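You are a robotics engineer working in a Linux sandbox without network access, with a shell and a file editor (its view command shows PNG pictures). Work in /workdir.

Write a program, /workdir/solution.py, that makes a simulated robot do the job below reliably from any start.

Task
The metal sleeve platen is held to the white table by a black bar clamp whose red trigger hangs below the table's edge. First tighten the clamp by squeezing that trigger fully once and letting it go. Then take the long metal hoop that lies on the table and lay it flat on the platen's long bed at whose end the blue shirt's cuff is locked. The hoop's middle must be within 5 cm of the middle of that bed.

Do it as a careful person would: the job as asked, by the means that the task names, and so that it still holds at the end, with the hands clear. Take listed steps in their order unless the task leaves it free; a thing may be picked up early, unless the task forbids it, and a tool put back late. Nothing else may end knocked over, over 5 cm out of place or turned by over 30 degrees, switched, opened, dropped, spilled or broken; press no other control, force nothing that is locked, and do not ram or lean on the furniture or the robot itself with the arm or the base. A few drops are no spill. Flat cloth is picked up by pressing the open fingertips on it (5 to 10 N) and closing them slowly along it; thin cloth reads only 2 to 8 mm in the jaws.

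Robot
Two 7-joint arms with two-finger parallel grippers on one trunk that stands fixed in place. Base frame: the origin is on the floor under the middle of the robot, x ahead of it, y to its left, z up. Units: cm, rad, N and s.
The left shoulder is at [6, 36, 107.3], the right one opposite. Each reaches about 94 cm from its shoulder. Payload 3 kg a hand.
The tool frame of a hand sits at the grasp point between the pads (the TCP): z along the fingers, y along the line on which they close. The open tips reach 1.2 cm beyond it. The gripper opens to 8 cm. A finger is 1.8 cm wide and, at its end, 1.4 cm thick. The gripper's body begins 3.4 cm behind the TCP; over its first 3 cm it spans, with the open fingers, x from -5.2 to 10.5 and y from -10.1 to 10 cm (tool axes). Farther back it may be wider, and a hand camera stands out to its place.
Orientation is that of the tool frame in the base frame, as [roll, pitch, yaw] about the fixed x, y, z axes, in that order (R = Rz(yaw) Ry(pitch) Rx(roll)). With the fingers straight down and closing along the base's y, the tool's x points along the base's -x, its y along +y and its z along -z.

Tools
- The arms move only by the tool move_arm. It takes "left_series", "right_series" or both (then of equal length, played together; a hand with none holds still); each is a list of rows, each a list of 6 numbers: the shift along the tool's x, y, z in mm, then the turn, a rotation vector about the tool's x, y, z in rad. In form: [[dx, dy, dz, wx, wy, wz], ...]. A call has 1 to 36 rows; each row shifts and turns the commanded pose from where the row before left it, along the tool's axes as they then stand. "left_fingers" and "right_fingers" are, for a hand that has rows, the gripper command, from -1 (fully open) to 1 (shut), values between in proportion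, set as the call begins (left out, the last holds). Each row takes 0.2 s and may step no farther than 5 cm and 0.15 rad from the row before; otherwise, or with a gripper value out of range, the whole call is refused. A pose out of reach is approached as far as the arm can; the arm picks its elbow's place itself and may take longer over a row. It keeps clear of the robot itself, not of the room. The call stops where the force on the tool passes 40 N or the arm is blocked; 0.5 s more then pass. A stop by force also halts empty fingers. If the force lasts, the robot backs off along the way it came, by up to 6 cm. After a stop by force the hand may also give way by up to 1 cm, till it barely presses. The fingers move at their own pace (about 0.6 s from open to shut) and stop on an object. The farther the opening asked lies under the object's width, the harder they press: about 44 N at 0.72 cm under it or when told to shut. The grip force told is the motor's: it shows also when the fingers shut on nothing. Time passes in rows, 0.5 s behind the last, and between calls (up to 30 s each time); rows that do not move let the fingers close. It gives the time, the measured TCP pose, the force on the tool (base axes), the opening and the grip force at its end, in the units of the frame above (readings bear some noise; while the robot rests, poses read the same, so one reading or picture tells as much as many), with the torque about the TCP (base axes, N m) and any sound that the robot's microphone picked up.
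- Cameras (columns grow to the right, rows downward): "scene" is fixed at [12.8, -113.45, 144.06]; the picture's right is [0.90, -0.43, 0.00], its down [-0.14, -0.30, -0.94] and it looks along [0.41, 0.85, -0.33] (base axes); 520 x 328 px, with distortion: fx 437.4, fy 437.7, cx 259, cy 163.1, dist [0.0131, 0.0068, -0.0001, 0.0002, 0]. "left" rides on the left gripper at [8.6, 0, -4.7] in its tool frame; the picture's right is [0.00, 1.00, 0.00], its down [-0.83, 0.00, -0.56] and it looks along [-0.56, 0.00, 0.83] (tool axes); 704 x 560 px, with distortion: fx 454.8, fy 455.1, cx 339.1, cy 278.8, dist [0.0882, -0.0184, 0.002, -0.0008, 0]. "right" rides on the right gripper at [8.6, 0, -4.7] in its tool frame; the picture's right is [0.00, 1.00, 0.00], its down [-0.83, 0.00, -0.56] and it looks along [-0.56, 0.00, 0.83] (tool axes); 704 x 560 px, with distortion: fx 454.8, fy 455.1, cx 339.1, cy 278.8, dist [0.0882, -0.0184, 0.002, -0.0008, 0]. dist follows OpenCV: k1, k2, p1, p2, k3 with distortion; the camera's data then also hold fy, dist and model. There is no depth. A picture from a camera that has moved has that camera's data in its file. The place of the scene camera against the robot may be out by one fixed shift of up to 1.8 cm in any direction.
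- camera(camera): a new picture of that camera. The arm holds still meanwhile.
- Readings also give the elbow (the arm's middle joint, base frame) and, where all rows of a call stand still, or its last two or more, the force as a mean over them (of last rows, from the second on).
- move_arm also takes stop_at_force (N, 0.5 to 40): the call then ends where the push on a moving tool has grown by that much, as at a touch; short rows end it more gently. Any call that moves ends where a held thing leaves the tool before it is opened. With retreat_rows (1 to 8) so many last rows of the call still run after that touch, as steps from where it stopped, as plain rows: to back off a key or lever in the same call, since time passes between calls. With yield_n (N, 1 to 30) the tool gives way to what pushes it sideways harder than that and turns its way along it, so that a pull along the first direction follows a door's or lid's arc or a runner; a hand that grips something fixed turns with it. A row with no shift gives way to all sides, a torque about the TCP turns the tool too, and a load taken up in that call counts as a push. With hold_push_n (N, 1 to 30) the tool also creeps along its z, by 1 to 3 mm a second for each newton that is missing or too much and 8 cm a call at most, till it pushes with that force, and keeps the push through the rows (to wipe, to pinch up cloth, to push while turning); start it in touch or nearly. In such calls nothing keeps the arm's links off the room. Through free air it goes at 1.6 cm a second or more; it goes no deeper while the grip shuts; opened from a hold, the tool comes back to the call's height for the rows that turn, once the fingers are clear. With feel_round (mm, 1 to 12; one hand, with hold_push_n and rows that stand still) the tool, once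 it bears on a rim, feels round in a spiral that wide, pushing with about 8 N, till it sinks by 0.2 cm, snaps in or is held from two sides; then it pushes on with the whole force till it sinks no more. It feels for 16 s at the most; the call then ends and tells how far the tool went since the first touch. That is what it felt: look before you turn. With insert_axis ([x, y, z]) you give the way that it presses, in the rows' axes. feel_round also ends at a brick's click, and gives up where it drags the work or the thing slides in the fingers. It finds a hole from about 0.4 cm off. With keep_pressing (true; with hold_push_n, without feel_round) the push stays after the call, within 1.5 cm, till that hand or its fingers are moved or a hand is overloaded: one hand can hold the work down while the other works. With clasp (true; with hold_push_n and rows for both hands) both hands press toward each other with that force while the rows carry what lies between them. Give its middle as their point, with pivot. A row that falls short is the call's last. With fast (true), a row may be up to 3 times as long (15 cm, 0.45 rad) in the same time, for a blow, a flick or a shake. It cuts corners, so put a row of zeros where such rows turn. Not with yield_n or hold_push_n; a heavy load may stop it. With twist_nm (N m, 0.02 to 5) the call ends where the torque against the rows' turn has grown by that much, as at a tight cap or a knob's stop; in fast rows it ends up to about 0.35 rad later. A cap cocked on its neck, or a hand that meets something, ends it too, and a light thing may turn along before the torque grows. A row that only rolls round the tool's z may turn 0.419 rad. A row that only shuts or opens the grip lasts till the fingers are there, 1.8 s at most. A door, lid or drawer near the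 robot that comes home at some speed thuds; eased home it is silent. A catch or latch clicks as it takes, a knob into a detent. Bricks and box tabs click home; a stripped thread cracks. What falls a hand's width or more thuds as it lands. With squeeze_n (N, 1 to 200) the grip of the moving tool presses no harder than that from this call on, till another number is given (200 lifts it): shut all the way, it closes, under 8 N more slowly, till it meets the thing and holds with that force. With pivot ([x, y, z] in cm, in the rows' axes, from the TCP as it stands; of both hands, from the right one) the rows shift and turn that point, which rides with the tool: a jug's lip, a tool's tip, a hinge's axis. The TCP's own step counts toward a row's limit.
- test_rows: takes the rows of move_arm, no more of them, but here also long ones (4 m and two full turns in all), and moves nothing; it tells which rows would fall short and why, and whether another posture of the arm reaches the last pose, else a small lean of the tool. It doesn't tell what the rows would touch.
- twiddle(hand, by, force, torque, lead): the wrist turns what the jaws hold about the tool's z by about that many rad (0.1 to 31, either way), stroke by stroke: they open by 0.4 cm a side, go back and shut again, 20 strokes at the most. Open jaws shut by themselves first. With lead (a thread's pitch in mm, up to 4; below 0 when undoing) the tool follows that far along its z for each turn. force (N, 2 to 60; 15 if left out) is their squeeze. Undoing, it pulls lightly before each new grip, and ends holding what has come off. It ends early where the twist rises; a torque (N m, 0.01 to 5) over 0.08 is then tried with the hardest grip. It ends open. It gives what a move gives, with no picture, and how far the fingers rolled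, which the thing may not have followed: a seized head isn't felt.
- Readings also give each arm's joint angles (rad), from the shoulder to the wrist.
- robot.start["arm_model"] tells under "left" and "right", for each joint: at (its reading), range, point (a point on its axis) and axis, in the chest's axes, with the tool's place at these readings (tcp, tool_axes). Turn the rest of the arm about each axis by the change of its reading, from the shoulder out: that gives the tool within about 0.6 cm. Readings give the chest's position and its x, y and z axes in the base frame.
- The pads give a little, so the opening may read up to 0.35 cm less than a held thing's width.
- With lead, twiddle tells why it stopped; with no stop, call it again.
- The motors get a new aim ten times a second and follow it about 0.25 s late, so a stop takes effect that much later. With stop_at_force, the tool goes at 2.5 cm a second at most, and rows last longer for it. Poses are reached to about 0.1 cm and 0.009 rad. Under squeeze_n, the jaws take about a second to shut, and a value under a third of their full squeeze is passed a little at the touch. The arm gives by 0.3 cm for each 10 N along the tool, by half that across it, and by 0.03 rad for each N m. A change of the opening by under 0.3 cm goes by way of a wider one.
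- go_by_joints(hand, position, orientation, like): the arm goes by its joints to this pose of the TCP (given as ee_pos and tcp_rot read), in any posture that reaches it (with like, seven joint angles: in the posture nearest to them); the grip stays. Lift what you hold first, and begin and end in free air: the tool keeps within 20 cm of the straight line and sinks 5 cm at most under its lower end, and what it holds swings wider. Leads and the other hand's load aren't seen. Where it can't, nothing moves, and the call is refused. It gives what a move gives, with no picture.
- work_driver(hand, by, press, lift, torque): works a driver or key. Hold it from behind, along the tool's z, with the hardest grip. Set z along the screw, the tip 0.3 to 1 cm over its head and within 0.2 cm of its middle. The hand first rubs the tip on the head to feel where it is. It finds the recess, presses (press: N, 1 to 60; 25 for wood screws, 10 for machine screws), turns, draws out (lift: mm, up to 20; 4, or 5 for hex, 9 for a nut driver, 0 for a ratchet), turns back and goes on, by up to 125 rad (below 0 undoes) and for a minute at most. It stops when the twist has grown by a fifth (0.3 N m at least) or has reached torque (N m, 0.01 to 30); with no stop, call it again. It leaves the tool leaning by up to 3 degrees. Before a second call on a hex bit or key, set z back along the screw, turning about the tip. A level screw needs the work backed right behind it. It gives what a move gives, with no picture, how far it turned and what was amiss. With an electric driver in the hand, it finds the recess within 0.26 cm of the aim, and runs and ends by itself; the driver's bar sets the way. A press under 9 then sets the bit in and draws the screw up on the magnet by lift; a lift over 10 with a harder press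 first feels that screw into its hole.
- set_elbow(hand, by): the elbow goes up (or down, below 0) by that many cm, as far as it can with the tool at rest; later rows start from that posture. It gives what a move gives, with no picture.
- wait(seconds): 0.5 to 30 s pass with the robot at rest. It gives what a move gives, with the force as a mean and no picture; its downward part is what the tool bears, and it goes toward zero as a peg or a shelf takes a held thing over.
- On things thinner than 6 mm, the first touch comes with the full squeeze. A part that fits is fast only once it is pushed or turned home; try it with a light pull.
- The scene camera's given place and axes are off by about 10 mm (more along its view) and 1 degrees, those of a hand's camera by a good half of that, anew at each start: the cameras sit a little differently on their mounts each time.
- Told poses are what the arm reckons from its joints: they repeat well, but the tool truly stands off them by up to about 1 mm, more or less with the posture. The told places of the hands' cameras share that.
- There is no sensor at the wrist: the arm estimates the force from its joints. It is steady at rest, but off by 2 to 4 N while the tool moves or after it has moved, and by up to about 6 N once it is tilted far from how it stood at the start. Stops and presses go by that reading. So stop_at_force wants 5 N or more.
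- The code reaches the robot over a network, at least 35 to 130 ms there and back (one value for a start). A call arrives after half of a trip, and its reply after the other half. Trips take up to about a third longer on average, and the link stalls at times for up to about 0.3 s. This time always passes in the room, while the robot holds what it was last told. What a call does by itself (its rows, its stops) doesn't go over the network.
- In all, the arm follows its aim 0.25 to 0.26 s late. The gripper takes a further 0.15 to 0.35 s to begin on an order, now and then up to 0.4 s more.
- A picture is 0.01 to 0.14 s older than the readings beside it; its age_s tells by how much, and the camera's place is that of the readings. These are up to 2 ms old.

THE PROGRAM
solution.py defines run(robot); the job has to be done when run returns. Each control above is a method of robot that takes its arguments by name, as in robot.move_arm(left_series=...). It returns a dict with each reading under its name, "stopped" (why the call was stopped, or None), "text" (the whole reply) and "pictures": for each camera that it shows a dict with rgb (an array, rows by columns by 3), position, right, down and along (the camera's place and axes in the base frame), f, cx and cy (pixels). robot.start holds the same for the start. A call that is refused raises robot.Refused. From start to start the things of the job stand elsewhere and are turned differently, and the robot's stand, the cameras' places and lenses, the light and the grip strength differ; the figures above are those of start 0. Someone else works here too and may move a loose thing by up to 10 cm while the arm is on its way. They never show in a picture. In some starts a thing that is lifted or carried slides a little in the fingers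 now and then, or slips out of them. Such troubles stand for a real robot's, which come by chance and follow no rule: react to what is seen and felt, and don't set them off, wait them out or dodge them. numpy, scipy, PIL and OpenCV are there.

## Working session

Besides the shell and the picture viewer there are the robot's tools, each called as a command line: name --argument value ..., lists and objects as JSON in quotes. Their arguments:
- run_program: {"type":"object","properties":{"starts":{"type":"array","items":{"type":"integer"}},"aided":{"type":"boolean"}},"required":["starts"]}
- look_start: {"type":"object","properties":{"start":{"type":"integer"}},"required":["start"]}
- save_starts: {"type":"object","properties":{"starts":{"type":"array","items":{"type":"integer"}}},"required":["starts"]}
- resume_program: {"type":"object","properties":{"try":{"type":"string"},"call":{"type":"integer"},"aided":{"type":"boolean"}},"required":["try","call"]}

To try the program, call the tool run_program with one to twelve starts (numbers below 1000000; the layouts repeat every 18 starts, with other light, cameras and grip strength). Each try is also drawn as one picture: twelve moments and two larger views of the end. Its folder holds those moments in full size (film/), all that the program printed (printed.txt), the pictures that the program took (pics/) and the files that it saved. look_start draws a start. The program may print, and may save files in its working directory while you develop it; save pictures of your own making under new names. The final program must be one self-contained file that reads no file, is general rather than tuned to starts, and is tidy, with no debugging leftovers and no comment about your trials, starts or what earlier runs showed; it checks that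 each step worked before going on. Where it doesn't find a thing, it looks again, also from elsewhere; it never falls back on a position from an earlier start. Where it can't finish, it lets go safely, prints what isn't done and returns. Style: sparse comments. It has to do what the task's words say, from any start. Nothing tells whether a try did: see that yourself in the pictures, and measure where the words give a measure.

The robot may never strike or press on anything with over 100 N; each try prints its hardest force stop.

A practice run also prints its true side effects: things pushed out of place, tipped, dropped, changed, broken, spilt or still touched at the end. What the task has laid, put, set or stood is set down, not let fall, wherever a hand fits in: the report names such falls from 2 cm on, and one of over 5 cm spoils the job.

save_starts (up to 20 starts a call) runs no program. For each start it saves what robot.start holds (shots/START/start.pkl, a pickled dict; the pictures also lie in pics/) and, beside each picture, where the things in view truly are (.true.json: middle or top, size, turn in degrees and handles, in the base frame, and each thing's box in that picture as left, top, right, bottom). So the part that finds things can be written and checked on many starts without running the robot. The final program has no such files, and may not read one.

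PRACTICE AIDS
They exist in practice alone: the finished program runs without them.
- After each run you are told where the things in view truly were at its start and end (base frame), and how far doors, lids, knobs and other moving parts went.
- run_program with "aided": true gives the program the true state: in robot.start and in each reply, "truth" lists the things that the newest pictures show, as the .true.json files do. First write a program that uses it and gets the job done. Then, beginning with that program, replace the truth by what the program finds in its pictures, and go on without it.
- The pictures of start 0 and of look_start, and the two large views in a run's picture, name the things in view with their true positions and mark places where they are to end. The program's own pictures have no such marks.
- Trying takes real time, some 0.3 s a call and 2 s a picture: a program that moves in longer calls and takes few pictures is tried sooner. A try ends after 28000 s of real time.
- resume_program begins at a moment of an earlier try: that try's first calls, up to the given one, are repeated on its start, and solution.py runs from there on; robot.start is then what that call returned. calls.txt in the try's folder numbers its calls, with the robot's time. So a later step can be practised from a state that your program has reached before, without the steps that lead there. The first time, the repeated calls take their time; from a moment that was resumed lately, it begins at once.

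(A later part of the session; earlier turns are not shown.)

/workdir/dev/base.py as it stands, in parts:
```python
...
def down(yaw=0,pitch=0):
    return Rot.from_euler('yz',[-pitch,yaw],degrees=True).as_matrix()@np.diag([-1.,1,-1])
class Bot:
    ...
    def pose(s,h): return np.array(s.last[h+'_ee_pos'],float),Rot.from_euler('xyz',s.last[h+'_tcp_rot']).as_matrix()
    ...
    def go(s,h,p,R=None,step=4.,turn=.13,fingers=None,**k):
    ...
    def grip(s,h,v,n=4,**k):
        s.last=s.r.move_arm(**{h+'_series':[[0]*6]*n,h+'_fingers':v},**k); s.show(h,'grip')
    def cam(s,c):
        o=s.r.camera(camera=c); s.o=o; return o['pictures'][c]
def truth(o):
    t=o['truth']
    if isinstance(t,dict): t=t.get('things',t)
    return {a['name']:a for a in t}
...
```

```bash
cd /workdir; cat dev/shape.py; echo -----; cat dev/u.py; echo -----; cat dev/kin.py; echo ----; cat dev/cal.py | head -40; cat dev/sheet.py
```

```text
from u import *
from cal import fix,axes
from scipy import ndimage as ni
np.set_printoptions(precision=2,suppress=True,linewidth=200)
def rv(v): return cv2.Rodrigues(np.asarray(v,float))[0]
def unit(v): return v/np.linalg.norm(v,axis=-1,keepdims=True)
def seg(a,b,n,out):
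    P=np.linspace(a,b,n); return np.hstack([P,np.tile(unit(np.subtract(b,a)*1.),(n,1)),np.tile(out,(n,1))])
def arc(c,r,n,s=1):
    a=np.linspace(1.65,2*np.pi-1.65,n); o=np.c_[np.cos(a),np.sin(a),0*a]
    return np.hstack([np.array(c)+r*o,np.cross([0,0,1],o),s*o])
S=dict(fx=.9,fz=1.15,fy=.9,fy2=.9,zp=.65,zs=1.1,si=4.0,so=5.2,ho=7.5,tab=4.5,e0=25.,e1=26.3,hr=-24.,he=31.5,se=21.3,
 zl=-.8,zt=.7,pw=3.65,pc=-24.,bw=8.,bc=-24.,sp=40.,pe=25.5,be=25.,
 hx0=-12.2,hz0=4.7,hx1=-11.9,hz1=3.3,hz2=4.9,hz3=8.5,hw=.9,hr_=.4,tx0=-9.8,tz0=-3.2,tx1=-9.5,tz1=-4.0,tz2=-1.5,tz3=0.1,tw=.6,tr=.3,df=0.,dcx=0.,dcy=0.)
def fingers(S,eye=None):
    return np.vstack([m for s in(1,-1) for m in (seg([S['fx'],s*4.12,S['fz']],[S['fx'],s*4.75,S['fz']],8,[0,0,1]),seg([S['fx'],s*(4+S['fy']),.85],[S['fx'],s*(4+S['fy2']),-.3],10,[0,s,0]))])
def hoop(S,eye=None):
    p,t=S['zp'],S['zs']; m=[arc([S['hr'],0,p],S['ho'],16),arc([S['hr'],0,t],S['so'],8),arc([S['hr'],0,t],S['si'],8,-1),seg([S['he'],-3.3,p],[S['he'],3.3,p],8,[1,0,0]),seg([S['e0'],-2.5,t],[S['e0'],2.5,t],6,[-1,0,0]),seg([S['e1'],-2.5,t],[S['e1'],2.5,t],6,[1,0,0])]
    for s in(1,-1):
        m+=[seg([-24,s*S['ho'],p],[21,s*S['ho'],p],24,[0,s,0]),seg([-23,s*S['so'],t],[20.5,s*S['so'],t],24,[0,s,0]),seg([-23,s*S['si'],t],[20.5,s*S['si'],t],24,[0,-s,0]),seg([27.7,s*S['tab'],p],[30.2,s*S['tab'],p],3,[0,s,0])]
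    return np.vstack(m)
def platen(S,eye=None):
    m=[]
    for y in(0,S['sp']):
        m+=[arc([S['bc'],y,S['zl']],S['bw'],16),arc([S['pc'],y,S['zt']],S['pw'],10)]
        for s in(1,-1):
            cut=y==0 and s<0
            m+=[seg([-24,y+s*S['bw'],S['zl']],[-4 if cut else 18,y+s*S['bw'],S['zl']],20,[0,s,0]),seg([-24,y+s*S['pw'],S['zt']],[3 if cut else 20,y+s*S['pw'],S['zt']],20,[0,s,0])]
    m+=[seg([S['pe'],38.5,S['zt']],[S['pe'],41.5,S['zt']],4,[1,0,0])]
    return np.vstack(m)
def lever(prof,w,r,eye):
    m=[]; prof=np.array([[x,0,z] for x,z in prof]); Y=np.array([0,1.,0])
    for a,b,n in zip(prof,prof[1:],(10,5,10)):
        t=unit(b-a); o=np.cross(Y,t)
        if o@(a-prof.mean(0))<0: o=-o
        for s in(1,-1):
            e=seg(a+s*w*Y,b+s*w*Y,n,o); v=unit(np.cross(t,eye-e[0,:3])); v*=np.sign(v@(o+s*Y))
            e[:,:3]+=r*v; e[:,6:]=v
            if v@o<0 or v@Y*s<0: e[:,6:]=0
            m.append(e)
    for i in(1,2):
        v=unit(np.cross(Y,eye-prof[i])); d=[unit(prof[i]-prof[j]) for j in(i-1,i+1)]; v*=np.sign(v@(d[0]+d[1]))
        e=seg(prof[i]-w*Y+r*v,prof[i]+w*Y+r*v,4,v)
        if min(v@d[0],v@d[1])<0: e[:,6:]=0
        m.append(e)
    return np.vstack(m)
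def clamp(S,eye):
    return np.vstack([lever([(-3,S['hz3']),(S['hx0'],S['hz0']),(S['hx1'],S['hz1']),(-3,S['hz2'])],S['hw'],S['hr_'],eye),lever([(-1.5,S['tz3']),(S['tx0'],S['tz0']),(S['tx1'],S['tz1']),(-1.5,S['tz2'])],S['tw'],S['tr'],eye)])
CAMR=np.array([[0,1,0],[-.8263,0,-.5633],[-.5633,0,.8263]]).T; CAMP=np.array([8.6,0,-4.7])
def prep(p):
    im=p['rgb'].astype(np.float32)
    p['g']=cv2.GaussianBlur(np.sqrt(im.mean(2)/255)*255,(0,0),.8)
    im=cv2.GaussianBlur(im,(0,0),1); p['r']=-(im[...,0]-im[...,1])*3
def pj(p,P,S):
    return (project(p,P)-[p['cx'],p['cy']])*(1+S['df']/455)+[p['cx']+S['dcx'],p['cy']+S['dcy']]
def match(p,W,ch,signed,R):
    uv=pj(p,W[:,:3],S); t=unit(pj(p,W[:,:3]+.05*W[:,3:6],S)-uv); n=t[:,::-1]*[1,-1]
    sg=np.sign(((pj(p,W[:,:3]+.05*W[:,6:],S)-uv)*n).sum(1)); n*=sg[:,None]
    ok=np.isfinite(uv).all(1)&(sg!=0); uv=np.nan_to_num(uv); n=np.nan_to_num(n); t=np.nan_to_num(t)
    ok&=(uv>4).all(1)&(uv<[699,555]).all(1)
    d=np.arange(-R-1,R+1.01,.5)
    xy=uv[:,None,None]+d[None,:,None,None]*n[:,None,None]+np.array([-2,0,2])[None,None,:,None]*t[:,None,None]
    pr=ni.map_coordinates(p[ch],[xy[...,1],xy[...,0]],order=1,mode='nearest').mean(2)
    g=pr[:,2:]-pr[:,:-2]; g=g if signed else np.abs(g)
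    a,b,c=g[:,:-2],g[:,1:-1],g[:,2:]; d=d[2:-2]
    sc=np.where((b>=a)&(b>c)&(b>1.5),np.sqrt(np.abs(b))*np.exp(-d**2/(2*(R/2)**2)),0); k=sc.argmax(1); i=np.arange(len(k))
    ok&=sc[i,k]>0; a,b,c=a[i,k],b[i,k],c[i,k]
    off=d[k]+.25*(a-c)/np.minimum(a-2*b+c,-1e-6)
    return ok,uv+off[:,None]*n,n
def place(M,R,t): return np.hstack([M[:,:3]@R.T+t,M[:,3:6]@R.T,M[:,6:]@R.T])
def finger_search(ps):
    p=ps[0]; W=place(fingers(S),*p['tool']); A=axes(p)
    g=np.mean([q['g'] for q in ps],0); best=np.zeros(3)
    uv=project(p,W[:,:3]); t=unit(project(p,W[:,:3]+.05*W[:,3:6])-uv); n=t[:,::-1]*[1,-1]; n*=np.sign(((project(p,W[:,:3]+.05*W[:,6:])-uv)*n).sum(1))[:,None]
    for rng,st,bl in((2.4,.15,4),(.3,.04,1.5)):
        gy,gx=np.gradient(cv2.GaussianBlur(g,(0,0),bl)); a=np.arange(-rng,rng+.01,st); C=np.stack(np.meshgrid(a,a,a),-1).reshape(-1,3)+best
        q=np.nan_to_num(project(p,W[None,:,:3]-(C@A.T)[:,None])).round().astype(int); ins=(q>0).all(2)&(q<[704,560]).all(2); q*=ins[...,None]
        s=np.clip((gx[q[...,1],q[...,0]]*n[:,0]+gy[q[...,1],q[...,0]]*n[:,1])*bl,-10,18)*ins
        best=C[s.sum(1).argmax()]
    return np.r_[best,0,0,0]
if __name__=='__main__':
    X={};X0={};SG={};OBS=[]
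    for r in (0,3,4,7,9,11,12,15):
        d,T=load_start(r); h=T['sleeve hoop']
        for k,v,sg in(('hoop',[*h['centre'][:2],90,0,0,np.radians(h['yaw'])],[.04,.04,.001,1e-5,1e-5,.005]),('platen',[*T['first sleeve bed']['top'],0,0,0],[.03,.03,.001,1e-5,1e-5,1e-4]),('clamp',[*T['clamp trigger']['pivot'],0,0,0],[.04,.04,.04,1e-5,1e-5,1e-4])):
            X[r,k]=np.array(v);X0[r,k]=np.array(v);SG[r,k]=np.array(sg)
        for hd in('left','right'):
            fs=sorted(glob.glob(f'../runs/007_start{r}/pics/*_{hd}.png'))[1:7]; ps=[load_pic(f) for f in fs]
            for p in ps:
                prep(p); R=axes(p)@CAMR.T; p['tool']=(R,p['position']-R@CAMP)
            X[r,hd]=finger_search(ps[:3]); X0[r,hd]=np.zeros(6); SG[r,hd]=np.array([.7,.7,.7,.01,.01,.01])
            print(r,hd,X[r,hd][:3])
            for i,p in enumerate(ps):
                if i<3: OBS.append((r,hd,p,'fingers'))
                if hd=='left':
                    if i<3: OBS.append((r,hd,p,'platen'))
                    if i!=1 and i!=2: OBS.append((r,hd,p,'clamp'))
                else:
                    if i in(0,1,2,5): OBS.append((r,hd,p,'hoop'))
                    if i in(0,1,3,4): OBS.append((r,hd,p,'platen'))
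    keys=list(X); names=list(S); S0=dict(S); N=6*len(keys)+len(names)
    FN=dict(fingers=fingers,hoop=hoop,platen=platen,clamp=clamp)
    def world(p,k,c,x,S):
        q=fix(p,c); R,t=p['tool'] if k=='fingers' else (rv([0,0,x[5]])@rv([x[3],x[4],0]),x[:3])
        return q,place(FN[k](S,R.T@(q['position']-t)),R,t)
    for it,Rr in enumerate([14,12,10,8,6,5,4,3,3,2.5,2.5,2.5]):
        H=np.zeros((N,N)); g=np.zeros(N); st={}
        for r,hd,p,k in OBS:
            c=X[r,hd]; ko=(r,k if k!='fingers' else 'hoop'); x=X[ko]
            q,W=world(p,k,c,x,S); ok,tg,n=match(q,W,'r' if k=='clamp' else 'g',k in('clamp','fingers'),Rr*(2 if k=='clamp' else 1))
            if k!='fingers': ok&=~((tg[:,1]>400)&(np.abs(tg[:,0]-340)>130))
            if ok.sum()<3: continue
            def res(c,x,S):
                q,W=world(p,k,c,x,S); return ((pj(q,W[ok,:3],S)-tg[ok])*n[ok]).sum(1)
            e=res(c,x,S); J=np.zeros((len(e),N))
            for j in range(6):
                dd=np.eye(6)[j]*1e-4
                J[:,6*keys.index((r,hd))+j]=(res(c+dd,x,S)-e)/1e-4; J[:,6*keys.index(ko)+j]=(res(c,x+dd,S)-e)/1e-4
            lo,hi=dict(fingers=('fx','fy2'),hoop=('zp','se'),platen=('zl','be'),clamp=('hx0','tr'))[k]
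            for j in list(range(names.index(lo),names.index(hi)+1))+[len(names)-3,len(names)-2,len(names)-1]:
                J[:,6*len(keys)+j]=(res(c,x,{**S,names[j]:S[names[j]]+1e-4})-e)/1e-4
            w=1/(1+(e/(Rr/4))**2)/(Rr/3)**2; H+=J.T@(J*w[:,None]); g+=J.T@(w*e); st.setdefault(k,[]).append(e)
        for i,k in enumerate(keys):
            s=slice(6*i,6*i+6); H[s,s]+=np.diag(SG[k]**-2.); g[s]+=(X[k]-X0[k])/SG[k]**2
        for j,nm in enumerate(names):
            sg=.002 if nm in('sp',) else (3 if it>5 else .01) if nm[0]=='d' else .03 if nm in('ho','hr','he','bw') else .4; i=6*len(keys)+j; H[i,i]+=sg**-2; g[i]+=(S[nm]-S0[nm])/sg**2
        dx=-np.linalg.solve(H,g)
        for i,k in enumerate(keys): X[k]=X[k]+dx[6*i:6*i+6]
        for j,nm in enumerate(names): S[nm]+=dx[6*len(keys)+j]
        print(it,{k:(len(np.hstack(v)),round(float(np.median(np.abs(np.hstack(v)))),2)) for k,v in st.items()})
    print({k:round(float(v),2) for k,v in S.items()})
    for k in keys:
        if k[1] in('left','right'): print(k,X[k]*[1,1,1,57.3,57.3,57.3])
    pickle.dump((X,S),open('shape.pkl','wb'))
-----
import json,pickle,glob,os
import numpy as np,cv2
def load_start(s):
    d=pickle.load(open(f'/workdir/shots/{s}/start.pkl','rb'))
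    T={}
    for c in ['scene','left','right']:
        for t in json.load(open(f'/workdir/shots/{s}/pics/000_{c}.true.json'))['things']: T[t['name']]=t
    return d,T
def load_pic(png):
    p=json.load(open(png[:-4]+'.json'))
    for k in ['position','right','down','along','dist']: p[k]=np.array(p[k],float)
    p['rgb']=cv2.imread(png)[:,:,::-1].copy()
    return p
def project(p,P):
    P=np.asarray(P,float); d=P-p['position']
    z=d@p['along']; z=np.where(z>1e-3,z,np.nan)
    x=d@p['right']/z; y=d@p['down']/z
    k1,k2,p1,p2,k3=p['dist']; r=x*x+y*y
    r=np.where(r<2.0,r,np.nan)
    g=1+k1*r+k2*r*r+k3*r**3
    xd=x*g+2*p1*x*y+p2*(r+2*x*x); yd=y*g+p1*(r+2*y*y)+2*p2*x*y
    return np.stack([p['f']*xd+p['cx'],p['fy']*yd+p['cy']],-1)
def rays(p,uv):
    K=np.array([[p['f'],0,p['cx']],[0,p['fy'],p['cy']],[0,0,1]])
    n=cv2.undistortPoints(np.asarray(uv,float).reshape(-1,1,2),K,p['dist']).reshape(-1,2)
    r=n[:,:1]*p['right']+n[:,1:]*p['down']+p['along']
    return r/np.linalg.norm(r,axis=1,keepdims=True)
def rect(p,o,ex,ey,xr,yr,s=10,grid=0,gamma=1):
    xs=np.arange(xr[0],xr[1],1/s); ys=np.arange(yr[1],yr[0],-1/s)
    X,Y=np.meshgrid(xs,ys)
    P=np.array(o,float)+X[...,None]*np.array(ex,float)+Y[...,None]*np.array(ey,float)
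    uv=np.nan_to_num(project(p,P),nan=-10).astype(np.float32)
    im=cv2.remap(p['rgb'][:,:,::-1].copy(),uv[...,0],uv[...,1],cv2.INTER_CUBIC)
    if gamma!=1: im=(255*(im/255.)**gamma).astype(np.uint8)
    if grid:
        ov=im.copy()
        for x in np.arange(np.ceil(xr[0]/grid)*grid,xr[1],grid):
            c=int(round((x-xr[0])*s)); cv2.line(ov,(c,0),(c,im.shape[0]),(0,255,0),1)
        for y in np.arange(np.ceil(yr[0]/grid)*grid,yr[1],grid):
            c=int(round((yr[1]-y)*s)); cv2.line(ov,(0,c),(im.shape[1],c),(0,255,0),1)
        im=cv2.addWeighted(im,.75,ov,.25,0)
        for x in np.arange(np.ceil(xr[0]/grid)*grid,xr[1],grid):
            cv2.putText(im,f'{x:g}',(int((x-xr[0])*s)+1,10),0,.35,(0,255,255),1)
        for y in np.arange(np.ceil(yr[0]/grid)*grid,yr[1],grid):
            cv2.putText(im,f'{y:g}',(1,int((yr[1]-y)*s)-1),0,.35,(0,255,255),1)
    return im
-----
from u import *
from scipy.spatial.transform import Rotation as Rot
from scipy.optimize import least_squares
D0,_=load_start(0)
CH=np.array([0,0,107.3])
def rv(v): return cv2.Rodrigues(np.asarray(v,float))[0]
class Arm:
    def __init__(s,h):
        m=D0['arm_model'][h]; s.h=h
        s.at=np.array(m['at']); s.rng=np.array(m['range']); s.pt=np.array(m['point'])+CH; s.ax=np.array(m['axis']); s.tcp=np.array(m['tcp'])+CH; s.R=np.array(m['tool_axes']).T
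    def fk(s,q):
        R=np.eye(3); t=np.zeros(3); pts=[];axs=[]
        for i in range(7):
            pts.append(R@s.pt[i]+t); axs.append(R@s.ax[i])
            Ri=rv(s.ax[i]*(q[i]-s.at[i])); t=R@(s.pt[i]-Ri@s.pt[i])+t; R=R@Ri
        return R@s.tcp+t,R@s.R,np.array(pts),np.array(axs)
    def ik(s,p,R,q):
        q=q.copy()
        for it in range(80):
            P,Q,pts,axs=s.fk(q)
            e=np.r_[(p-P)/30,cv2.Rodrigues(R@Q.T)[0].ravel()]
            if np.abs(e).max()<1e-3: return q
            J=np.vstack([np.cross(axs,P-pts).T/30,axs.T])
            dq=J.T@np.linalg.solve(J@J.T+1e-3*np.eye(6),e)
            dq*=min(1,.4/np.abs(dq).max())
            q=np.clip(q+dq,s.rng[:,0],s.rng[:,1])
        return None
    def sols(s,p,R,n=60):
        g=np.random.default_rng(0); o=[]
        for i in range(n):
            q=s.ik(np.array(p,float),R,g.uniform(s.rng[:,0],s.rng[:,1]) if i else s.at)
            if q is not None: o.append(q)
        return o
    def margin(s,q): return np.minimum(q-s.rng[:,0],s.rng[:,1]-q).min()
def frame(z,x=None,y=None):
    z=np.array(z,float); z/=np.linalg.norm(z)
    if x is not None:
        y=np.cross(z,x)
    y=np.array(y,float); y=y-z*(y@z); y/=np.linalg.norm(y)
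    return np.c_[np.cross(y,z),y,z]
def boxd(P,lo,hi): return np.linalg.norm(np.maximum(0,np.maximum(np.array(lo)-P,P-np.array(hi))),axis=-1)
def chain(a,q):
    P,R,pts,_=a.fk(q)
    k=[pts[0],pts[2],pts[3],pts[4],pts[6]-10.7*R[:,2],pts[6]]
    return np.vstack([np.linspace(k[i],k[i+1],10) for i in range(len(k)-1)])
def clear(a,q,piv):
    C=chain(a,q)-[piv[0],piv[1],0]
    beds=min(boxd(C,[-11,11,93],[55,28,98]).min(),boxd(C,[-11,-29,93],[55,-12,98]).min(),boxd(C,[5,-200,85],[80,200,90]).min())
    C=chain(a,q)[25:]
    own=min(boxd(C,[-20,-55,68],[20,55,74]).min(),boxd(C,[0,30,74],[12,42,107]).min())
    return beds,own
def side(yaw,slope=19.5,roll=0):
    s=np.radians(slope); n=np.array([-np.sin(s),0,np.cos(s)]); u=np.array([np.cos(s),0,np.sin(s)])
    z=u*np.cos(np.radians(yaw))+np.array([0,1,0])*np.sin(np.radians(yaw))
    return Rot.from_rotvec(u*np.radians(-roll)).as_matrix()@frame(z,y=n)
def chain(a,q):
    P,R,pts,ax=a.fk(q)
    f=pts[4]+ax[4]*((pts[3]-pts[4])@ax[4])
    f2=pts[4]+(f-pts[4])*.75
    k=[pts[0],pts[2],pts[3],f2,pts[4],pts[6]-10.7*R[:,2],pts[6]]
    return np.vstack([np.linspace(k[i],k[i+1],12) for i in range(len(k)-1)])
def clear(a,q,piv):
    C0=chain(a,q); C=C0-[piv[0],piv[1],0]
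    o=[]
    for y in (19.6,-20.4):
        d=np.hypot(np.minimum(C[:,0]+3.1,0),C[:,1]-y)-8
        o.append(np.hypot(np.maximum(d,0),C[:,2]-96).min())
    return min(o),boxd(C0[30:],[-20,-52,68],[17,52,74]).min()
----
from u import *
import sys,itertools
from scipy.optimize import least_squares
np.set_printoptions(precision=2,suppress=True,linewidth=200)
def axes(p): return np.c_[p['right'],p['down'],p['along']]
def fix(p,c):
    A=axes(p); q=dict(p); q['position']=p['position']+A@c[:3]; A=A@cv2.Rodrigues(np.array(c[3:6]))[0]
    q['right'],q['down'],q['along']=A.T; return q
def calib(fs):
    P=[load_pic(f) for f in fs]; S=cv2.SIFT_create(3000,contrastThreshold=.012,enable_precise_upscale=True); K=[]
    m=np.full((560,704),255,np.uint8); m[400:,:200]=0; m[400:,480:]=0
    for p in P: K.append(S.detectAndCompute((255*(cv2.cvtColor(p['rgb'],cv2.COLOR_RGB2GRAY)/255.)**.7).astype(np.uint8),m))
    I=[];J=[];A=[];B=[]
    for i,j in itertools.combinations(range(len(P)),2):
        for a,b in cv2.BFMatcher().knnMatch(K[i][1],K[j][1],k=2):
            if a.distance<.72*b.distance:
                I.append(i);J.append(j);A.append(rays(P[i],K[i][0][a.queryIdx].pt)[0]@axes(P[i]));B.append(rays(P[j],K[j][0][a.trainIdx].pt)[0]@axes(P[j]))
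    A=np.array(A);B=np.array(B);AX=np.array([axes(p) for p in P]);PO=np.array([p['position'] for p in P])
    def res(c):
        R=AX@cv2.Rodrigues(c[3:])[0]; O=PO+AX@c[:3]
        a=np.einsum('nij,nj->ni',R[I],A); b=np.einsum('nij,nj->ni',R[J],B); t=O[J]-O[I]
        return 455*np.sum(np.cross(a,b)*t,1)/np.sqrt((np.cross(a,t)**2).sum(1)+(np.cross(b,t)**2).sum(1))
    c=np.zeros(6)
    for s in (8,3,1,.4):
        k=np.abs(res(c))<s*5
        r=least_squares(lambda c:res(c)[k],c,loss='cauchy',f_scale=s,x_scale=[1,1,1,.02,.02,.02]); c=r.x
    sd=np.sqrt(np.diag(np.linalg.inv(r.jac.T@r.jac)))*.4
    print(k.sum(),len(k),np.median(np.abs(r.fun)).round(2),c*[1,1,1,57.3,57.3,57.3],sd*[1,1,1,57.3,57.3,57.3])
    return c
if __name__=='__main__':
    C={}
    for d in sorted(glob.glob('../runs/007_*')):
        for h in('left','right'):
            fs=sorted(glob.glob(f'{d}/pics/*_{h}.png'))
            if h=='right': fs=fs[:-1]
            print(d,h,end=' '); C[d,h]=calib(fs)
    pickle.dump(C,open('cal.pkl','wb'))
import sys,glob,cv2,numpy as np,os
# sheet.py cols width files...
c=int(sys.argv[1]); w=int(sys.argv[2]); fs=sys.argv[3:]
ims=[]
for f in fs:
    im=cv2.imread(f); im=cv2.resize(im,(w,int(im.shape[0]*w/im.shape[1])),interpolation=cv2.INTER_AREA if w<im.shape[1] else cv2.INTER_CUBIC)
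    p=os.path.abspath(f).split('/')
    cv2.putText(im,p[3][-8:]+' '+p[-1][:-4] if len(p)>4 else f,(3,14),0,.45,(0,255,255),1); ims.append(im)
h=max(i.shape[0] for i in ims)
ims=[np.pad(i,((0,h-i.shape[0]),(0,0),(0,0))) for i in ims]
while len(ims)%c: ims.append(ims[0]*0)
cv2.imwrite('/workdir/dev/o.png',np.vstack([np.hstack(ims[i:i+c]) for i in range(0,len(ims),c)]))
```

```bash
cd /workdir; cat dev/e7.py; cat runs/010_start15/printed.txt | cut -c1-400; cat runs/010_start15/calls.txt | cut -c1-200; cat runs/011_start15/printed.txt | cut -c1-300; ls runs/010_start15/pics runs/011_start15/pics; python -c "
import json
for t in json.load(open('shots/15/pics/000_scene.true.json'))['things']: print(t)
"
```

```text
def show(s,h,tag=''):
    l=s.last; T=truth(l); t=T.get('sleeve hoop',{})
    print(l[h+'_ee_pos'],'F',l[h+'_force'],'T',l[h+'_wrist_torque'],'gap',l[h+'_finger_gap'],l[h+'_grip_force'],[t.get(k) for k in('centre','yaw','tilt','foot_top_z')],l['stopped'] or '',l.get('heard') or '')
Bot.show=show
def run(robot):
    b=Bot(robot); T=truth(robot.start); bed=np.array(T['first sleeve bed']['top'])
    b.go('left',[bed[0]-25,bed[1]+26,122],down(-35))
    def grasp(T):
        h=T['sleeve hoop']; yaw=(h['yaw']+90)%180-90; off=np.array([1.5 if abs(h['yaw'])<90 else -1.5,-5.75,0])
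        return np.r_[h['centre'][:2],91.4]+Rot.from_euler('z',yaw,degrees=True).apply(off),down(yaw,18),off
    p,R,off=grasp(T)
    b.go('right',p+[-2,0,10],R); b.cam('right'); p,R,off=grasp(truth(b.o))
    b.go('right',p+[0,0,2],R)
    b.go('right',p+[0,0,-.5],R,step=.2,stop_at_force=6)
    p=b.pose('right')[0]+[0,0,.1]; b.go('right',p,R); b.grip('right',1,6); b.cam('right')
    b.go('right',p+[0,0,2],R,step=.5)
    b.go('right',p+[-2,0,11],R,step=1.5); b.cam('scene')
    g=bed+off+[0,0,1.5+p[2]-90]
    b.go('right',g+[0,0,2.7],down(0,18),step=2.5); b.cam('left'); b.cam('right')
    b.go('right',g+[0,0,-1],down(0,18),step=.2,stop_at_force=8); b.cam('scene')
    b.grip('right',-.2,6)
    b.go('right',g+[-3,0,8],down(0,18),step=1.5)
    b.go('right',[bed[0]-25,bed[1]-12,122],down(20)); b.cam('left'); b.cam('right');b.cam('scene')
[54.24, 25.21, 122.04] F [-0.6, -0.1, -0.5] T [0.07, -0.07, 0.12] gap 8.0 0.0 [[84.6, -28.5, 90.6], 179.0, 0, [90.0, 91.1]]  
[81.0, -34.23, 101.48] F [0.6, 0.9, 1.4] T [-0.06, 0.1, -0.24] gap 8.0 0.1 [[84.6, -28.5, 90.6], 179.0, 0, [90.0, 91.1]]  
[83.02, -34.25, 93.39] F [0.6, 0.8, 0.8] T [0.09, 0.07, -0.14] gap 8.0 0.1 [[84.6, -28.5, 90.6], 179.0, 0, [90.0, 91.1]]  
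[83.0, -34.25, 91.44] F [-0.5, 0.7, 3.1] T [0.05, 0.04, 0.05] gap 8.0 0.0 [[84.6, -28.5, 90.6], 179.0, 0, [90.0, 91.1]] stopped in row 13 (right hand): the force on the tool changed by as much as was asked; the commanded pose now lies on the row's line, as far along as the tool got 
[82.99, -34.25, 91.52] F [-0.8, 1.2, 0.1] T [-0.12, -0.17, -0.08] gap 8.0 0.1 [[84.6, -28.5, 90.6], 179.0, 0, [90.0, 91.1]]  
[82.98, -34.22, 91.52] F [0.0, 1.8, -0.6] T [-0.01, -0.01, -0.08] gap 3.5 21.1 [[84.6, -28.5, 90.6], 179.0, 0, [90.0, 91.1]]  
[82.97, -34.16, 93.37] F [0.5, 1.8, -5.7] T [-0.14, 0.04, -0.25] gap 3.56 20.9 [[84.6, -28.5, 91.5], 179.0, 7, [90.0, 93.0]]  
[82.32, -34.23, 97.11] F [-0.2, 0.0, 0.6] T [0.01, 0.02, -0.1] gap 0.0 16.4 [[84.2, -28.3, 90.6], 178.0, 0, [90.0, 91.1]] stopped in row 4 (right hand): the held thing left the tool; the commanded pose is now the measured one 
[77.81, -6.61, 102.57] F [0.8, 1.7, 1.7] T [-0.1, -0.04, -0.3] gap 0.0 16.4 [[84.2, -28.3, 90.6], 178.0, 0, [90.0, 91.1]]  
[77.81, -6.53, 98.78] F [0.4, 1.3, 0.6] T [-0.09, 0.03, -0.11] gap 0.0 16.8 [[84.2, -28.3, 90.6], 178.0, 0, [90.0, 91.1]]  
[77.84, -7.92, 98.81] F [-10.7, -23.8, 3.9] T [0.0, 0.24, 0.14] gap 4.26 0.0 [[84.2, -28.3, 90.6], 178.0, 0, [90.0, 91.1]]  
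[74.79, -6.61, 107.79] F [0.0, 0.2, 1.6] T [0.11, -0.05, -0.18] gap 4.83 0.0 [[84.2, -28.3, 90.6], 178.0, 0, [90.0, 91.1]]  
[54.21, -12.8, 122.0] F [-0.1, -0.2, 0.5] T [0.04, 0.0, -0.06] gap 4.83 0.1 [[84.2, -28.3, 90.6], 178.0, 0, [90.0, 91.1]]  
1 1.6 s move_arm
2 4.2 s move_arm
3 4.4 s camera
4 5.8 s move_arm
5 9.0 s move_arm
6 9.8 s move_arm
7 12.3 s move_arm
8 12.4 s camera
9 13.8 s move_arm
10 15.4 s move_arm
11 15.5 s camera
12 18.6 s move_arm
13 18.7 s camera
14 18.8 s camera
15 23.3 s move_arm
16 23.4 s camera
17 30.0 s move_arm
18 32.1 s move_arm
19 34.3 s move_arm
20 34.4 s camera
21 34.5 s camera
22 34.7 s camera
[83.01, -34.26, 91.44] F [-0.9, 1.1, 4.2] T [0.03, 0.03, -0.11] gap 8.0 0.0 [[84.6, -28.5, 90.6], 179.0, 0, [90.0, 91.1]]  
[82.95, -34.18, 91.44] F [0.5, 2.7, 3.9] T [0.17, 0.14, 0.02] gap 3.5 21.4 [[84.6, -28.5, 90.6], 179.0, 0, [90.0, 91.2]]  
[82.92, -34.19, 91.46] F [0.3, 0.5, -4.0] T [-0.09, -0.07, -0.13] gap 3.5 21.0 [[84.6, -28.5, 90.6], 179.0, 0, [90.0, 91.2]]  
[82.99, -34.23, 91.82] F [-0.3, 0.5, -6.3] T [-0.21, 0.23, -0.14] gap 3.5 20.9 [[84.6, -28.5, 90.8], 179.0, 1, [90.0, 91.5]]  
[83.0, -34.27, 92.42] F [-0.4, 0.7, -6.0] T [-0.15, 0.15, -0.16] gap 3.54 20.9 [[84.6, -28.6, 91.1], 179.0, 4, [90.0, 92.1]]  
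[83.0, -34.24, 92.88] F [-0.1, 0.9, -5.6] T [-0.25, 0.11, -0.21] gap 3.56 21.1 [[84.6, -28.6, 91.3], 179.0, 5, [90.0, 92.6]]  
[82.98, -34.23, 93.45] F [1.6, 0.4, -6.3] T [-0.14, 0.1, -0.18] gap 3.59 21.4 [[84.6, -28.6, 91.6], 179.0, 8, [90.0, 93.1]]  
[82.97, -34.23, 93.46] F [1.6, 0.5, -4.9] T [-0.25, 0.1, -0.22] gap 3.59 20.8 [[84.6, -28.6, 91.6], 179.0, 8, [90.0, 93.1]]  
[82.97, -34.23, 93.45] F [1.9, 0.3, -4.9] T [-0.2, 0.14, -0.18] gap 3.59 20.5 [[84.6, -28.6, 91.6], 179.0, 8, [90.0, 93.1]]  
[82.99, -34.21, 93.94] F [-0.8, 1.0, -5.6] T [-0.19, -0.03, -0.18] gap 3.61 20.9 [[84.6, -28.6, 91.8], 179.0, 10, [90.0, 93.6]]  
[82.97, -34.24, 94.45] F [0.1, 0.6, -5.1] T [-0.13, 0.15, -0.17] gap 3.61 21.2 [[84.6, -28.6, 92.0], 179.0, 11, [90.0, 94.1]]  
[83.03, -34.11, 95.78] F [-0.2, 1.5, 1.0] T [-0.09, 0.05, -0.13] gap 0.0 14.3 [[84.7, -27.9, 90.6], 178.0, 0, [90.0, 91.2]] stopped in row 4 (right hand): the held thing left the tool; the commanded pose is now the measured one 
runs/010_start15/pics:
000_left.json
000_left.png
000_right.json
000_right.png
000_scene.json
000_scene.png
003_right.json
003_right.png
010_right.json
010_right.png
013_scene.json
013_scene.png
015_left.json
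015_left.png
016_right.json
016_right.png
019_scene.json
019_scene.png
024_left.json
024_left.png
025_right.json
025_right.png
026_scene.json
026_scene.png

runs/011_start15/pics:
011_right.json
011_right.png
023_right.json
023_right.png
024_scene.json
024_scene.png
{'name': 'clamp trigger', 'centre': [53.7, 19.6, 69.1], 'handles': [[50.5, 19.6, 68.0]], 'moves': 'turns', 'axis': [0.0, 1.0, 0.0], 'pivot': [58.4, 19.6, 70.8], 'now': -0.0, 'shut_open': [0.0, 24.0], 'box': [150, 252, 187, 280]}
{'name': 'sleeve hoop', 'centre': [84.6, -28.5, 90.6], 'size': [63.0, 15.0, 1.2], 'yaw': 179.0, 'tilt': 0, 'foot_top_z': [90.0, 91.1], 'box': [257, 195, 500, 292]}
{'name': 'first sleeve bed', 'top': [79.3, -0.8, 96.8], 'size': [64.0, 16.0], 'yaw': 0.0}
{'name': 'bar clamp', 'centre': [67.2, 19.6, 79.1], 'size': [15.4, 5.4, 50.2], 'yaw': 0.0, 'tilt': 0, 'foot_top_z': [54.0, 104.2], 'box': [181, 135, 237, 304]}
{'name': 'sleeve platen', 'centre': [82.3, 19.1, 94.1], 'size': [69.0, 56.4, 8.3], 'yaw': 0.0, 'tilt': 0, 'foot_top_z': [90.0, 98.3], 'box': [118, 126, 401, 208]}
```

View /workdir/start0/pics/000_scene.png

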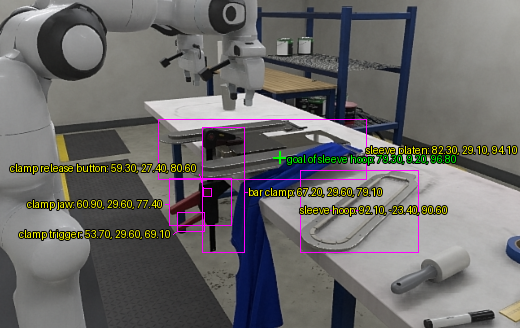

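View /workdir/runs/011_start15/film.png

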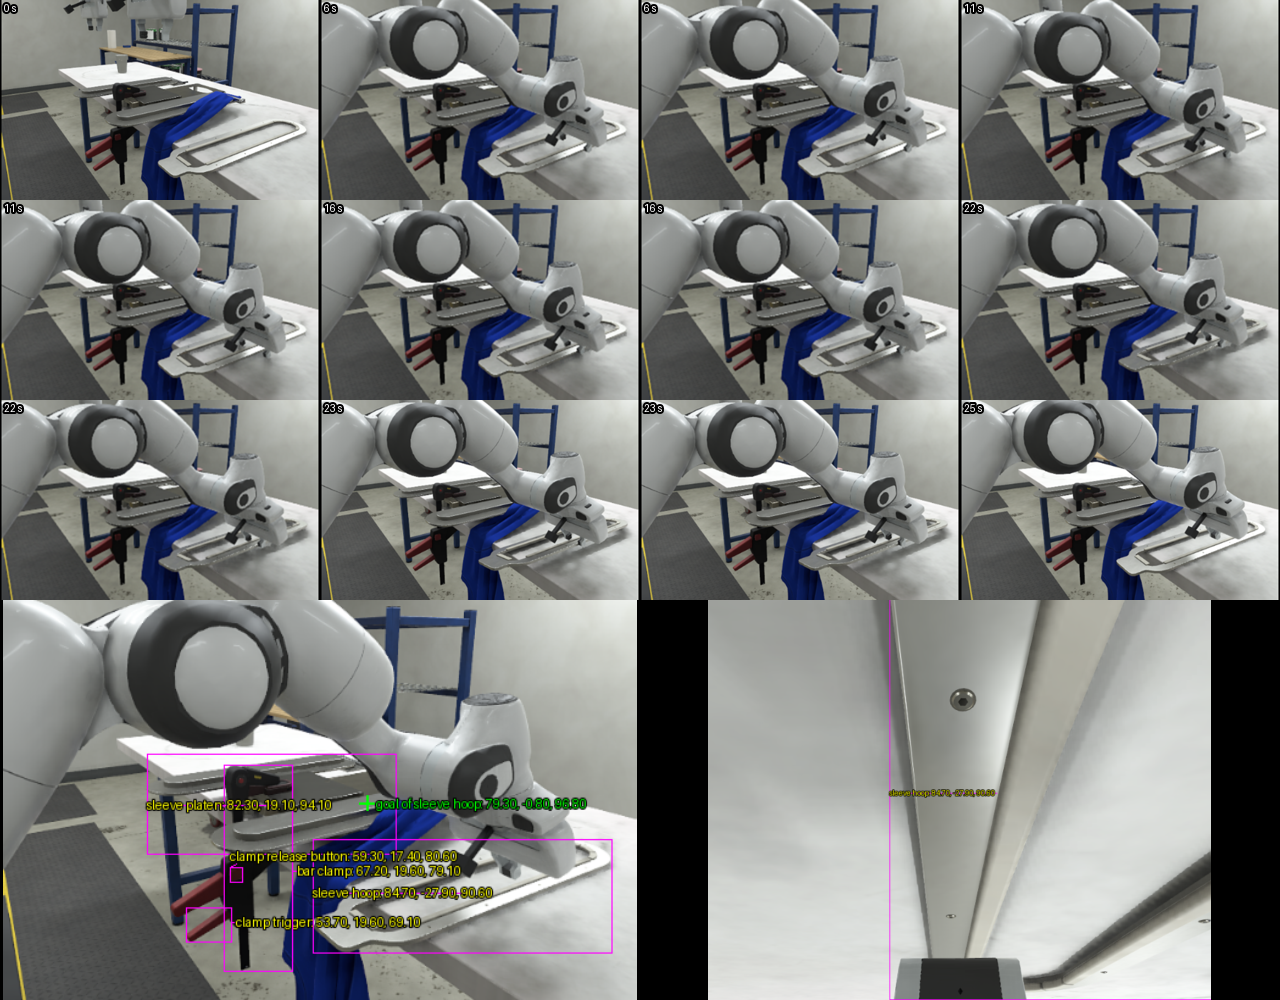

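```bash
cd /workdir; cat > dev/e9.py <<'E'
def show(s,h,tag=''):
    l=s.last; T=truth(l); t=T.get('sleeve hoop',{})
    print(l[h+'_ee_pos'],'F',l[h+'_force'],'T',l[h+'_wrist_torque'],'gap',l[h+'_finger_gap'],l[h+'_grip_force'],[t.get(k) for k in('centre','yaw','tilt','foot_top_z')],l['stopped'] or '',l.get('heard') or '')
Bot.show=show
def run(robot):
    b=Bot(robot); T=truth(robot.start); bed=np.array(T['first sleeve bed']['top'])
    def grasp(T):
        h=T['sleeve hoop']; yaw=(h['yaw']+90)%180-90; off=np.array([1.5 if abs(h['yaw'])<90 else -1.5,0,0])
        return np.r_[h['centre'][:2],91.4]+Rot.from_euler('z',yaw,degrees=True).apply(off),down(yaw,10),off
    p,R,off=grasp(T)
    b.go('right',p+[-2,0,10],R,fingers=0.2); b.cam('right'); p,R,off=grasp(truth(b.o))
    b.go('right',p+[0,0,2],R)
    b.go('right',p+[0,0,-.5],R,step=.2,stop_at_force=6)
    p=b.pose('right')[0]+[0,0,.1]; b.go('right',p,R); b.grip('right',-1,6); b.cam('right')
    for z in (.5,1,2,3,5,8,8,8):
        b.go('right',p+[0,0,z],R,step=.4)
        if b.last['stopped']: break
    b.cam('right'); b.cam('scene')
    b.last=robot.wait(seconds=5); b.show('right')
E
cat dev/base.py dev/e9.py > solution.py
```

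```text
(no output)
```

run_program --starts '[15]' --aided true

```text
start 15: the program ran to its end; ended at 31 s after 18 calls; force stops 0; side effects: hoop is still touched; picture: runs/012_start15/film.png
truly, at the start (base frame, cm): clamp trigger middle [53.7, 19.6, 69.1], turned to -0.0 degrees (shut 0.0, open 24.0); sleeve hoop middle [84.6, -28.5, 90.6], turned 179.0 degrees; first sleeve bed top [79.3, -0.8, 96.8], turned 0.0 degrees; bar clamp middle [67.2, 19.6, 79.1], turned 0.0 degrees; sleeve platen middle [82.3, 19.1, 94.1], turned 0.0 degrees
truly, at the end (base frame, cm): clamp trigger middle [53.7, 19.6, 69.1], turned to -0.0 degrees (shut 0.0, open 24.0); sleeve hoop middle [84.6, -28.5, 98.3], turned 179.0 degrees; first sleeve bed top [79.3, -0.8, 96.8], turned 0.0 degrees; bar clamp middle [67.2, 19.6, 79.1], turned 0.0 degrees; first cuff lock middle [109.1, -0.2, 95.9], turned to 0.7 degrees (shut 0.0, open 100.0); sleeve platen middle [82.3, 19.1, 94.1], turned 0.0 degrees
truly, parts that move: clamp trigger turns from 0 (shut) to 24 (open) degrees: -0 at the start, -0 to -0 on the way, -0 at the end; first cuff lock turns from 0 (shut) to 100 (open) degrees: 0.7 at the start, 0.7 to 0.7 on the way, 0.7 at the end
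[81.11, -28.47, 101.38] F [0.2, -0.4, 0.4] T [0.16, 0.1, -0.15] gap 3.15 0.0 [[84.6, -28.5, 90.6], 179.0, 0, [90.0, 91.1]]  
[83.06, -28.5, 93.36] F [0.0, 0.7, 0.8] T [-0.06, 0.0, -0.14] gap 3.15 0.1 [[84.6, -28.5, 90.6], 179.0, 0, [90.0, 91.1]]  
[83.15, -28.49, 91.35] F [1.0, 1.5, 1.5] T [-0.13, 0.03, -0.08] gap 3.15 0.1 [[84.6, -28.5, 90.6], 179.0, 0, [90.0, 91.1]] stopped in row 13 (right hand): the force on the tool changed by as much as was asked; the commanded pose now lies on the row's line, as far along as the tool got 
[83.13, -28.48, 91.46] F [-0.5, 1.0, 2.3] T [0.02, 0.03, -0.06] gap 3.15 0.1 [[84.6, -28.5, 90.6], 179.0, 0, [90.0, 91.1]]  
[83.13, -28.47, 91.48] F [-0.8, 1.2, 1.9] T [0.02, -0.03, -0.03] gap 5.36 0.1 [[84.6, -28.5, 90.6], 179.0, 0, [90.0, 91.1]]  
[83.09, -28.53, 91.58] F [0.2, -0.4, -6.4] T [0.16, 0.11, -0.05] gap 5.36 0.0 [[84.5, -28.6, 90.7], 179.0, 0, [90.0, 91.3]]  
[83.12, -28.52, 92.16] F [-0.2, 0.2, -8.3] T [0.16, 0.2, -0.13] gap 5.36 0.1 [[84.6, -28.6, 91.3], 179.0, 0, [90.6, 91.9]]  
[83.16, -28.53, 93.22] F [0.2, 1.6, -6.7] T [-0.09, 0.07, -0.2] gap 5.36 0.0 [[84.6, -28.6, 92.3], 179.0, 0, [91.7, 93.0]]  
[83.13, -28.51, 94.16] F [-0.1, 1.3, -7.1] T [-0.09, -0.02, -0.19] gap 5.36 0.1 [[84.6, -28.6, 93.3], 179.0, 0, [92.7, 93.9]]  
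[83.15, -28.5, 96.14] F [0.6, 1.5, -8.1] T [-0.07, 0.05, -0.21] gap 5.36 0.0 [[84.6, -28.6, 95.3], 179.0, 0, [94.6, 95.9]]  
[83.21, -28.53, 99.23] F [0.7, 0.8, -6.4] T [-0.05, 0.24, -0.25] gap 5.36 0.1 [[84.7, -28.6, 98.3], 179.0, 0, [97.6, 99.0]]  
[83.17, -28.49, 99.21] F [0.5, 0.5, -5.2] T [-0.01, 0.13, -0.12] gap 5.36 0.0 [[84.6, -28.5, 98.3], 179.0, 0, [97.6, 99.0]]  
[83.17, -28.5, 99.19] F [0.5, 0.2, -5.2] T [0.13, 0.13, -0.13] gap 5.36 0.1 [[84.6, -28.5, 98.3], 179.0, 0, [97.6, 99.0]]  
[83.17, -28.5, 99.2] F [-0.3, 0.6, -7.3] T [-0.02, 0.04, -0.18] gap 5.36 0.0 [[84.6, -28.5, 98.3], 179.0, 0, [97.5, 99.1]]
```

```bash
cd /workdir; cat > dev/e10.py <<'E'
def show(s,h,tag=''):
    if tag!='x': return
    l=s.last; T=truth(l); t=T.get('sleeve hoop',{})
    print('  ',l['t'],l[h+'_ee_pos'],'Fz',l[h+'_force'][2],'Ty',l[h+'_wrist_torque'][1],'gap',l[h+'_finger_gap'],[t.get(k) for k in('centre','tilt','foot_top_z')],l['stopped'] or '',l.get('heard') or '')
Bot.show=show
def run(robot):
    b=Bot(robot); T=truth(robot.start); bed=np.array(T['first sleeve bed']['top'])
    def grasp(T,c):
        h=T['sleeve hoop']; yaw=(h['yaw']+90)%180-90; off=np.array([c if abs(h['yaw'])<90 else -c,0,0])
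        return np.r_[h['centre'][:2],91.45]+Rot.from_euler('z',yaw,degrees=True).apply(off),down(yaw,10),off
    p,R,off=grasp(T,1.5)
    b.go('right',p+[-2,0,10],R,fingers=0.2); b.cam('right')
    for c in(-1,0,.5,1,1.5,2,2.5,3,4):
        print(c)
        b.cam('right'); p,R,off=grasp(truth(b.o),c)
        b.go('right',p+[0,0,1],R); b.go('right',p,R,step=.5); b.grip('right',-1,6)
        b.go('right',p+[0,0,8],R,step=1); b.show('right','x')
        b.last=robot.wait(seconds=5); b.show('right','x'); b.cam('scene')
        b.go('right',p,R,step=1); b.grip('right',.2,6)
E
cat dev/base.py dev/e10.py > solution.py; cd dev; python sheet.py 2 600 ../runs/012_start15/pics/*_right.png
```

```text
(no output)
```

run_program --starts '[15]' --aided true

```text
start 15: the program ran to its end; ended at 196 s after 83 calls; force stops 0; side effects: none; picture: runs/013_start15/film.png
truly, at the start (base frame, cm): clamp trigger middle [53.7, 19.6, 69.1], turned to -0.0 degrees (shut 0.0, open 24.0); sleeve hoop middle [84.6, -28.5, 90.6], turned 179.0 degrees; first sleeve bed top [79.3, -0.8, 96.8], turned 0.0 degrees; bar clamp middle [67.2, 19.6, 79.1], turned 0.0 degrees; sleeve platen middle [82.3, 19.1, 94.1], turned 0.0 degrees
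truly, at the end (base frame, cm): clamp trigger middle [53.7, 19.6, 69.1], turned to -0.0 degrees (shut 0.0, open 24.0); sleeve hoop middle [84.8, -29.0, 90.6], turned 179.0 degrees; first sleeve bed top [79.3, -0.8, 96.8], turned 0.0 degrees; bar clamp middle [67.2, 19.6, 79.1], turned 0.0 degrees; first cuff lock middle [109.1, -0.2, 95.9], turned to 0.7 degrees (shut 0.0, open 100.0); sleeve platen middle [82.3, 19.1, 94.1], turned 0.0 degrees; long-sleeved shirt middle [65.4, -13.6, 55.5], its own corners (two of the hem, then the upper outer ends) [[63.8, -16.1, 21.7], [58.3, -21.4, 48.2], [64.8, 1.2, 82.4], [62.3, -5.1, 38.3]], the middle of its top edge [65.3, 2.1, 59.6], 22% lying open
truly, parts that move: clamp trigger turns from 0 (shut) to 24 (open) degrees: -0 at the start, -0 to -0 on the way, -0 at the end; first cuff lock turns from 0 (shut) to 100 (open) degrees: 0.7 at the start, 0.7 to 0.7 on the way, 0.7 at the end
-1
   14.1 [85.64, -28.56, 99.22] Fz -6.7 Ty -0.3 gap 5.36 [[84.7, -28.5, 98.3], 0, [97.6, 99.1]]  
   19.7 [85.64, -28.57, 99.2] Fz -6.6 Ty -0.06 gap 5.36 [[84.7, -28.5, 98.3], 1, [97.4, 99.2]]  
0
   35.1 [84.72, -28.55, 99.17] Fz -7.3 Ty 0.02 gap 5.36 [[84.7, -28.6, 98.3], 0, [97.7, 98.9]]  
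   40.7 [84.73, -28.56, 99.17] Fz -7.9 Ty 0.08 gap 5.36 [[84.7, -28.6, 98.3], 0, [97.5, 99.0]]  
0.5
   56.5 [84.08, -28.56, 99.2] Fz -7.5 Ty -0.13 gap 5.36 [[84.6, -28.6, 98.2], 0, [97.6, 98.8]]  
   62.1 [84.09, -28.56, 99.17] Fz -7.2 Ty 0.07 gap 5.36 [[84.6, -28.6, 98.2], 0, [97.6, 98.8]]  
1
   77.5 [83.52, -28.6, 99.18] Fz -7.6 Ty 0.1 gap 5.36 [[84.6, -28.6, 98.2], 0, [97.6, 98.9]]  
   83.1 [83.55, -28.61, 99.18] Fz -7.0 Ty 0.18 gap 5.36 [[84.6, -28.6, 98.2], 0, [97.5, 98.9]]  
1.5
   99.3 [83.09, -28.62, 99.17] Fz -6.3 Ty 0.16 gap 5.36 [[84.6, -28.7, 98.2], 0, [97.5, 99.0]]  
   104.9 [83.1, -28.62, 99.18] Fz -6.2 Ty 0.07 gap 5.36 [[84.6, -28.7, 98.2], 1, [97.4, 99.1]]  
2
   120.6 [82.58, -28.62, 99.13] Fz -7.9 Ty 0.23 gap 5.36 [[84.7, -28.7, 98.2], 0, [97.5, 99.0]]  
   126.3 [82.58, -28.62, 99.12] Fz -7.8 Ty 0.12 gap 5.36 [[84.7, -28.7, 98.2], 1, [97.3, 99.1]]  
2.5
   142.2 [82.16, -28.67, 99.15] Fz -6.3 Ty 0.07 gap 5.36 [[84.7, -28.7, 98.2], 0, [97.4, 99.0]]  
   147.8 [82.16, -28.67, 99.15] Fz -6.2 Ty 0.13 gap 5.36 [[84.7, -28.7, 98.2], 1, [97.2, 99.2]]  
3
   163.6 [81.62, -28.79, 99.11] Fz -7.8 Ty 0.1 gap 5.36 [[84.8, -28.9, 98.2], 1, [97.3, 99.0]]  
   169.2 [81.63, -28.79, 99.11] Fz -7.3 Ty 0.21 gap 5.36 [[84.8, -28.9, 98.1], 1, [97.0, 99.3]]  
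4
   185.1 [80.72, -28.82, 99.2] Fz -8.0 Ty 0.24 gap 5.36 [[84.8, -28.9, 98.2], 1, [97.2, 99.2]]  
   190.7 [80.71, -28.81, 99.2] Fz -7.3 Ty 0.29 gap 5.36 [[84.8, -28.9, 98.2], 1, [96.8, 99.5]]
```

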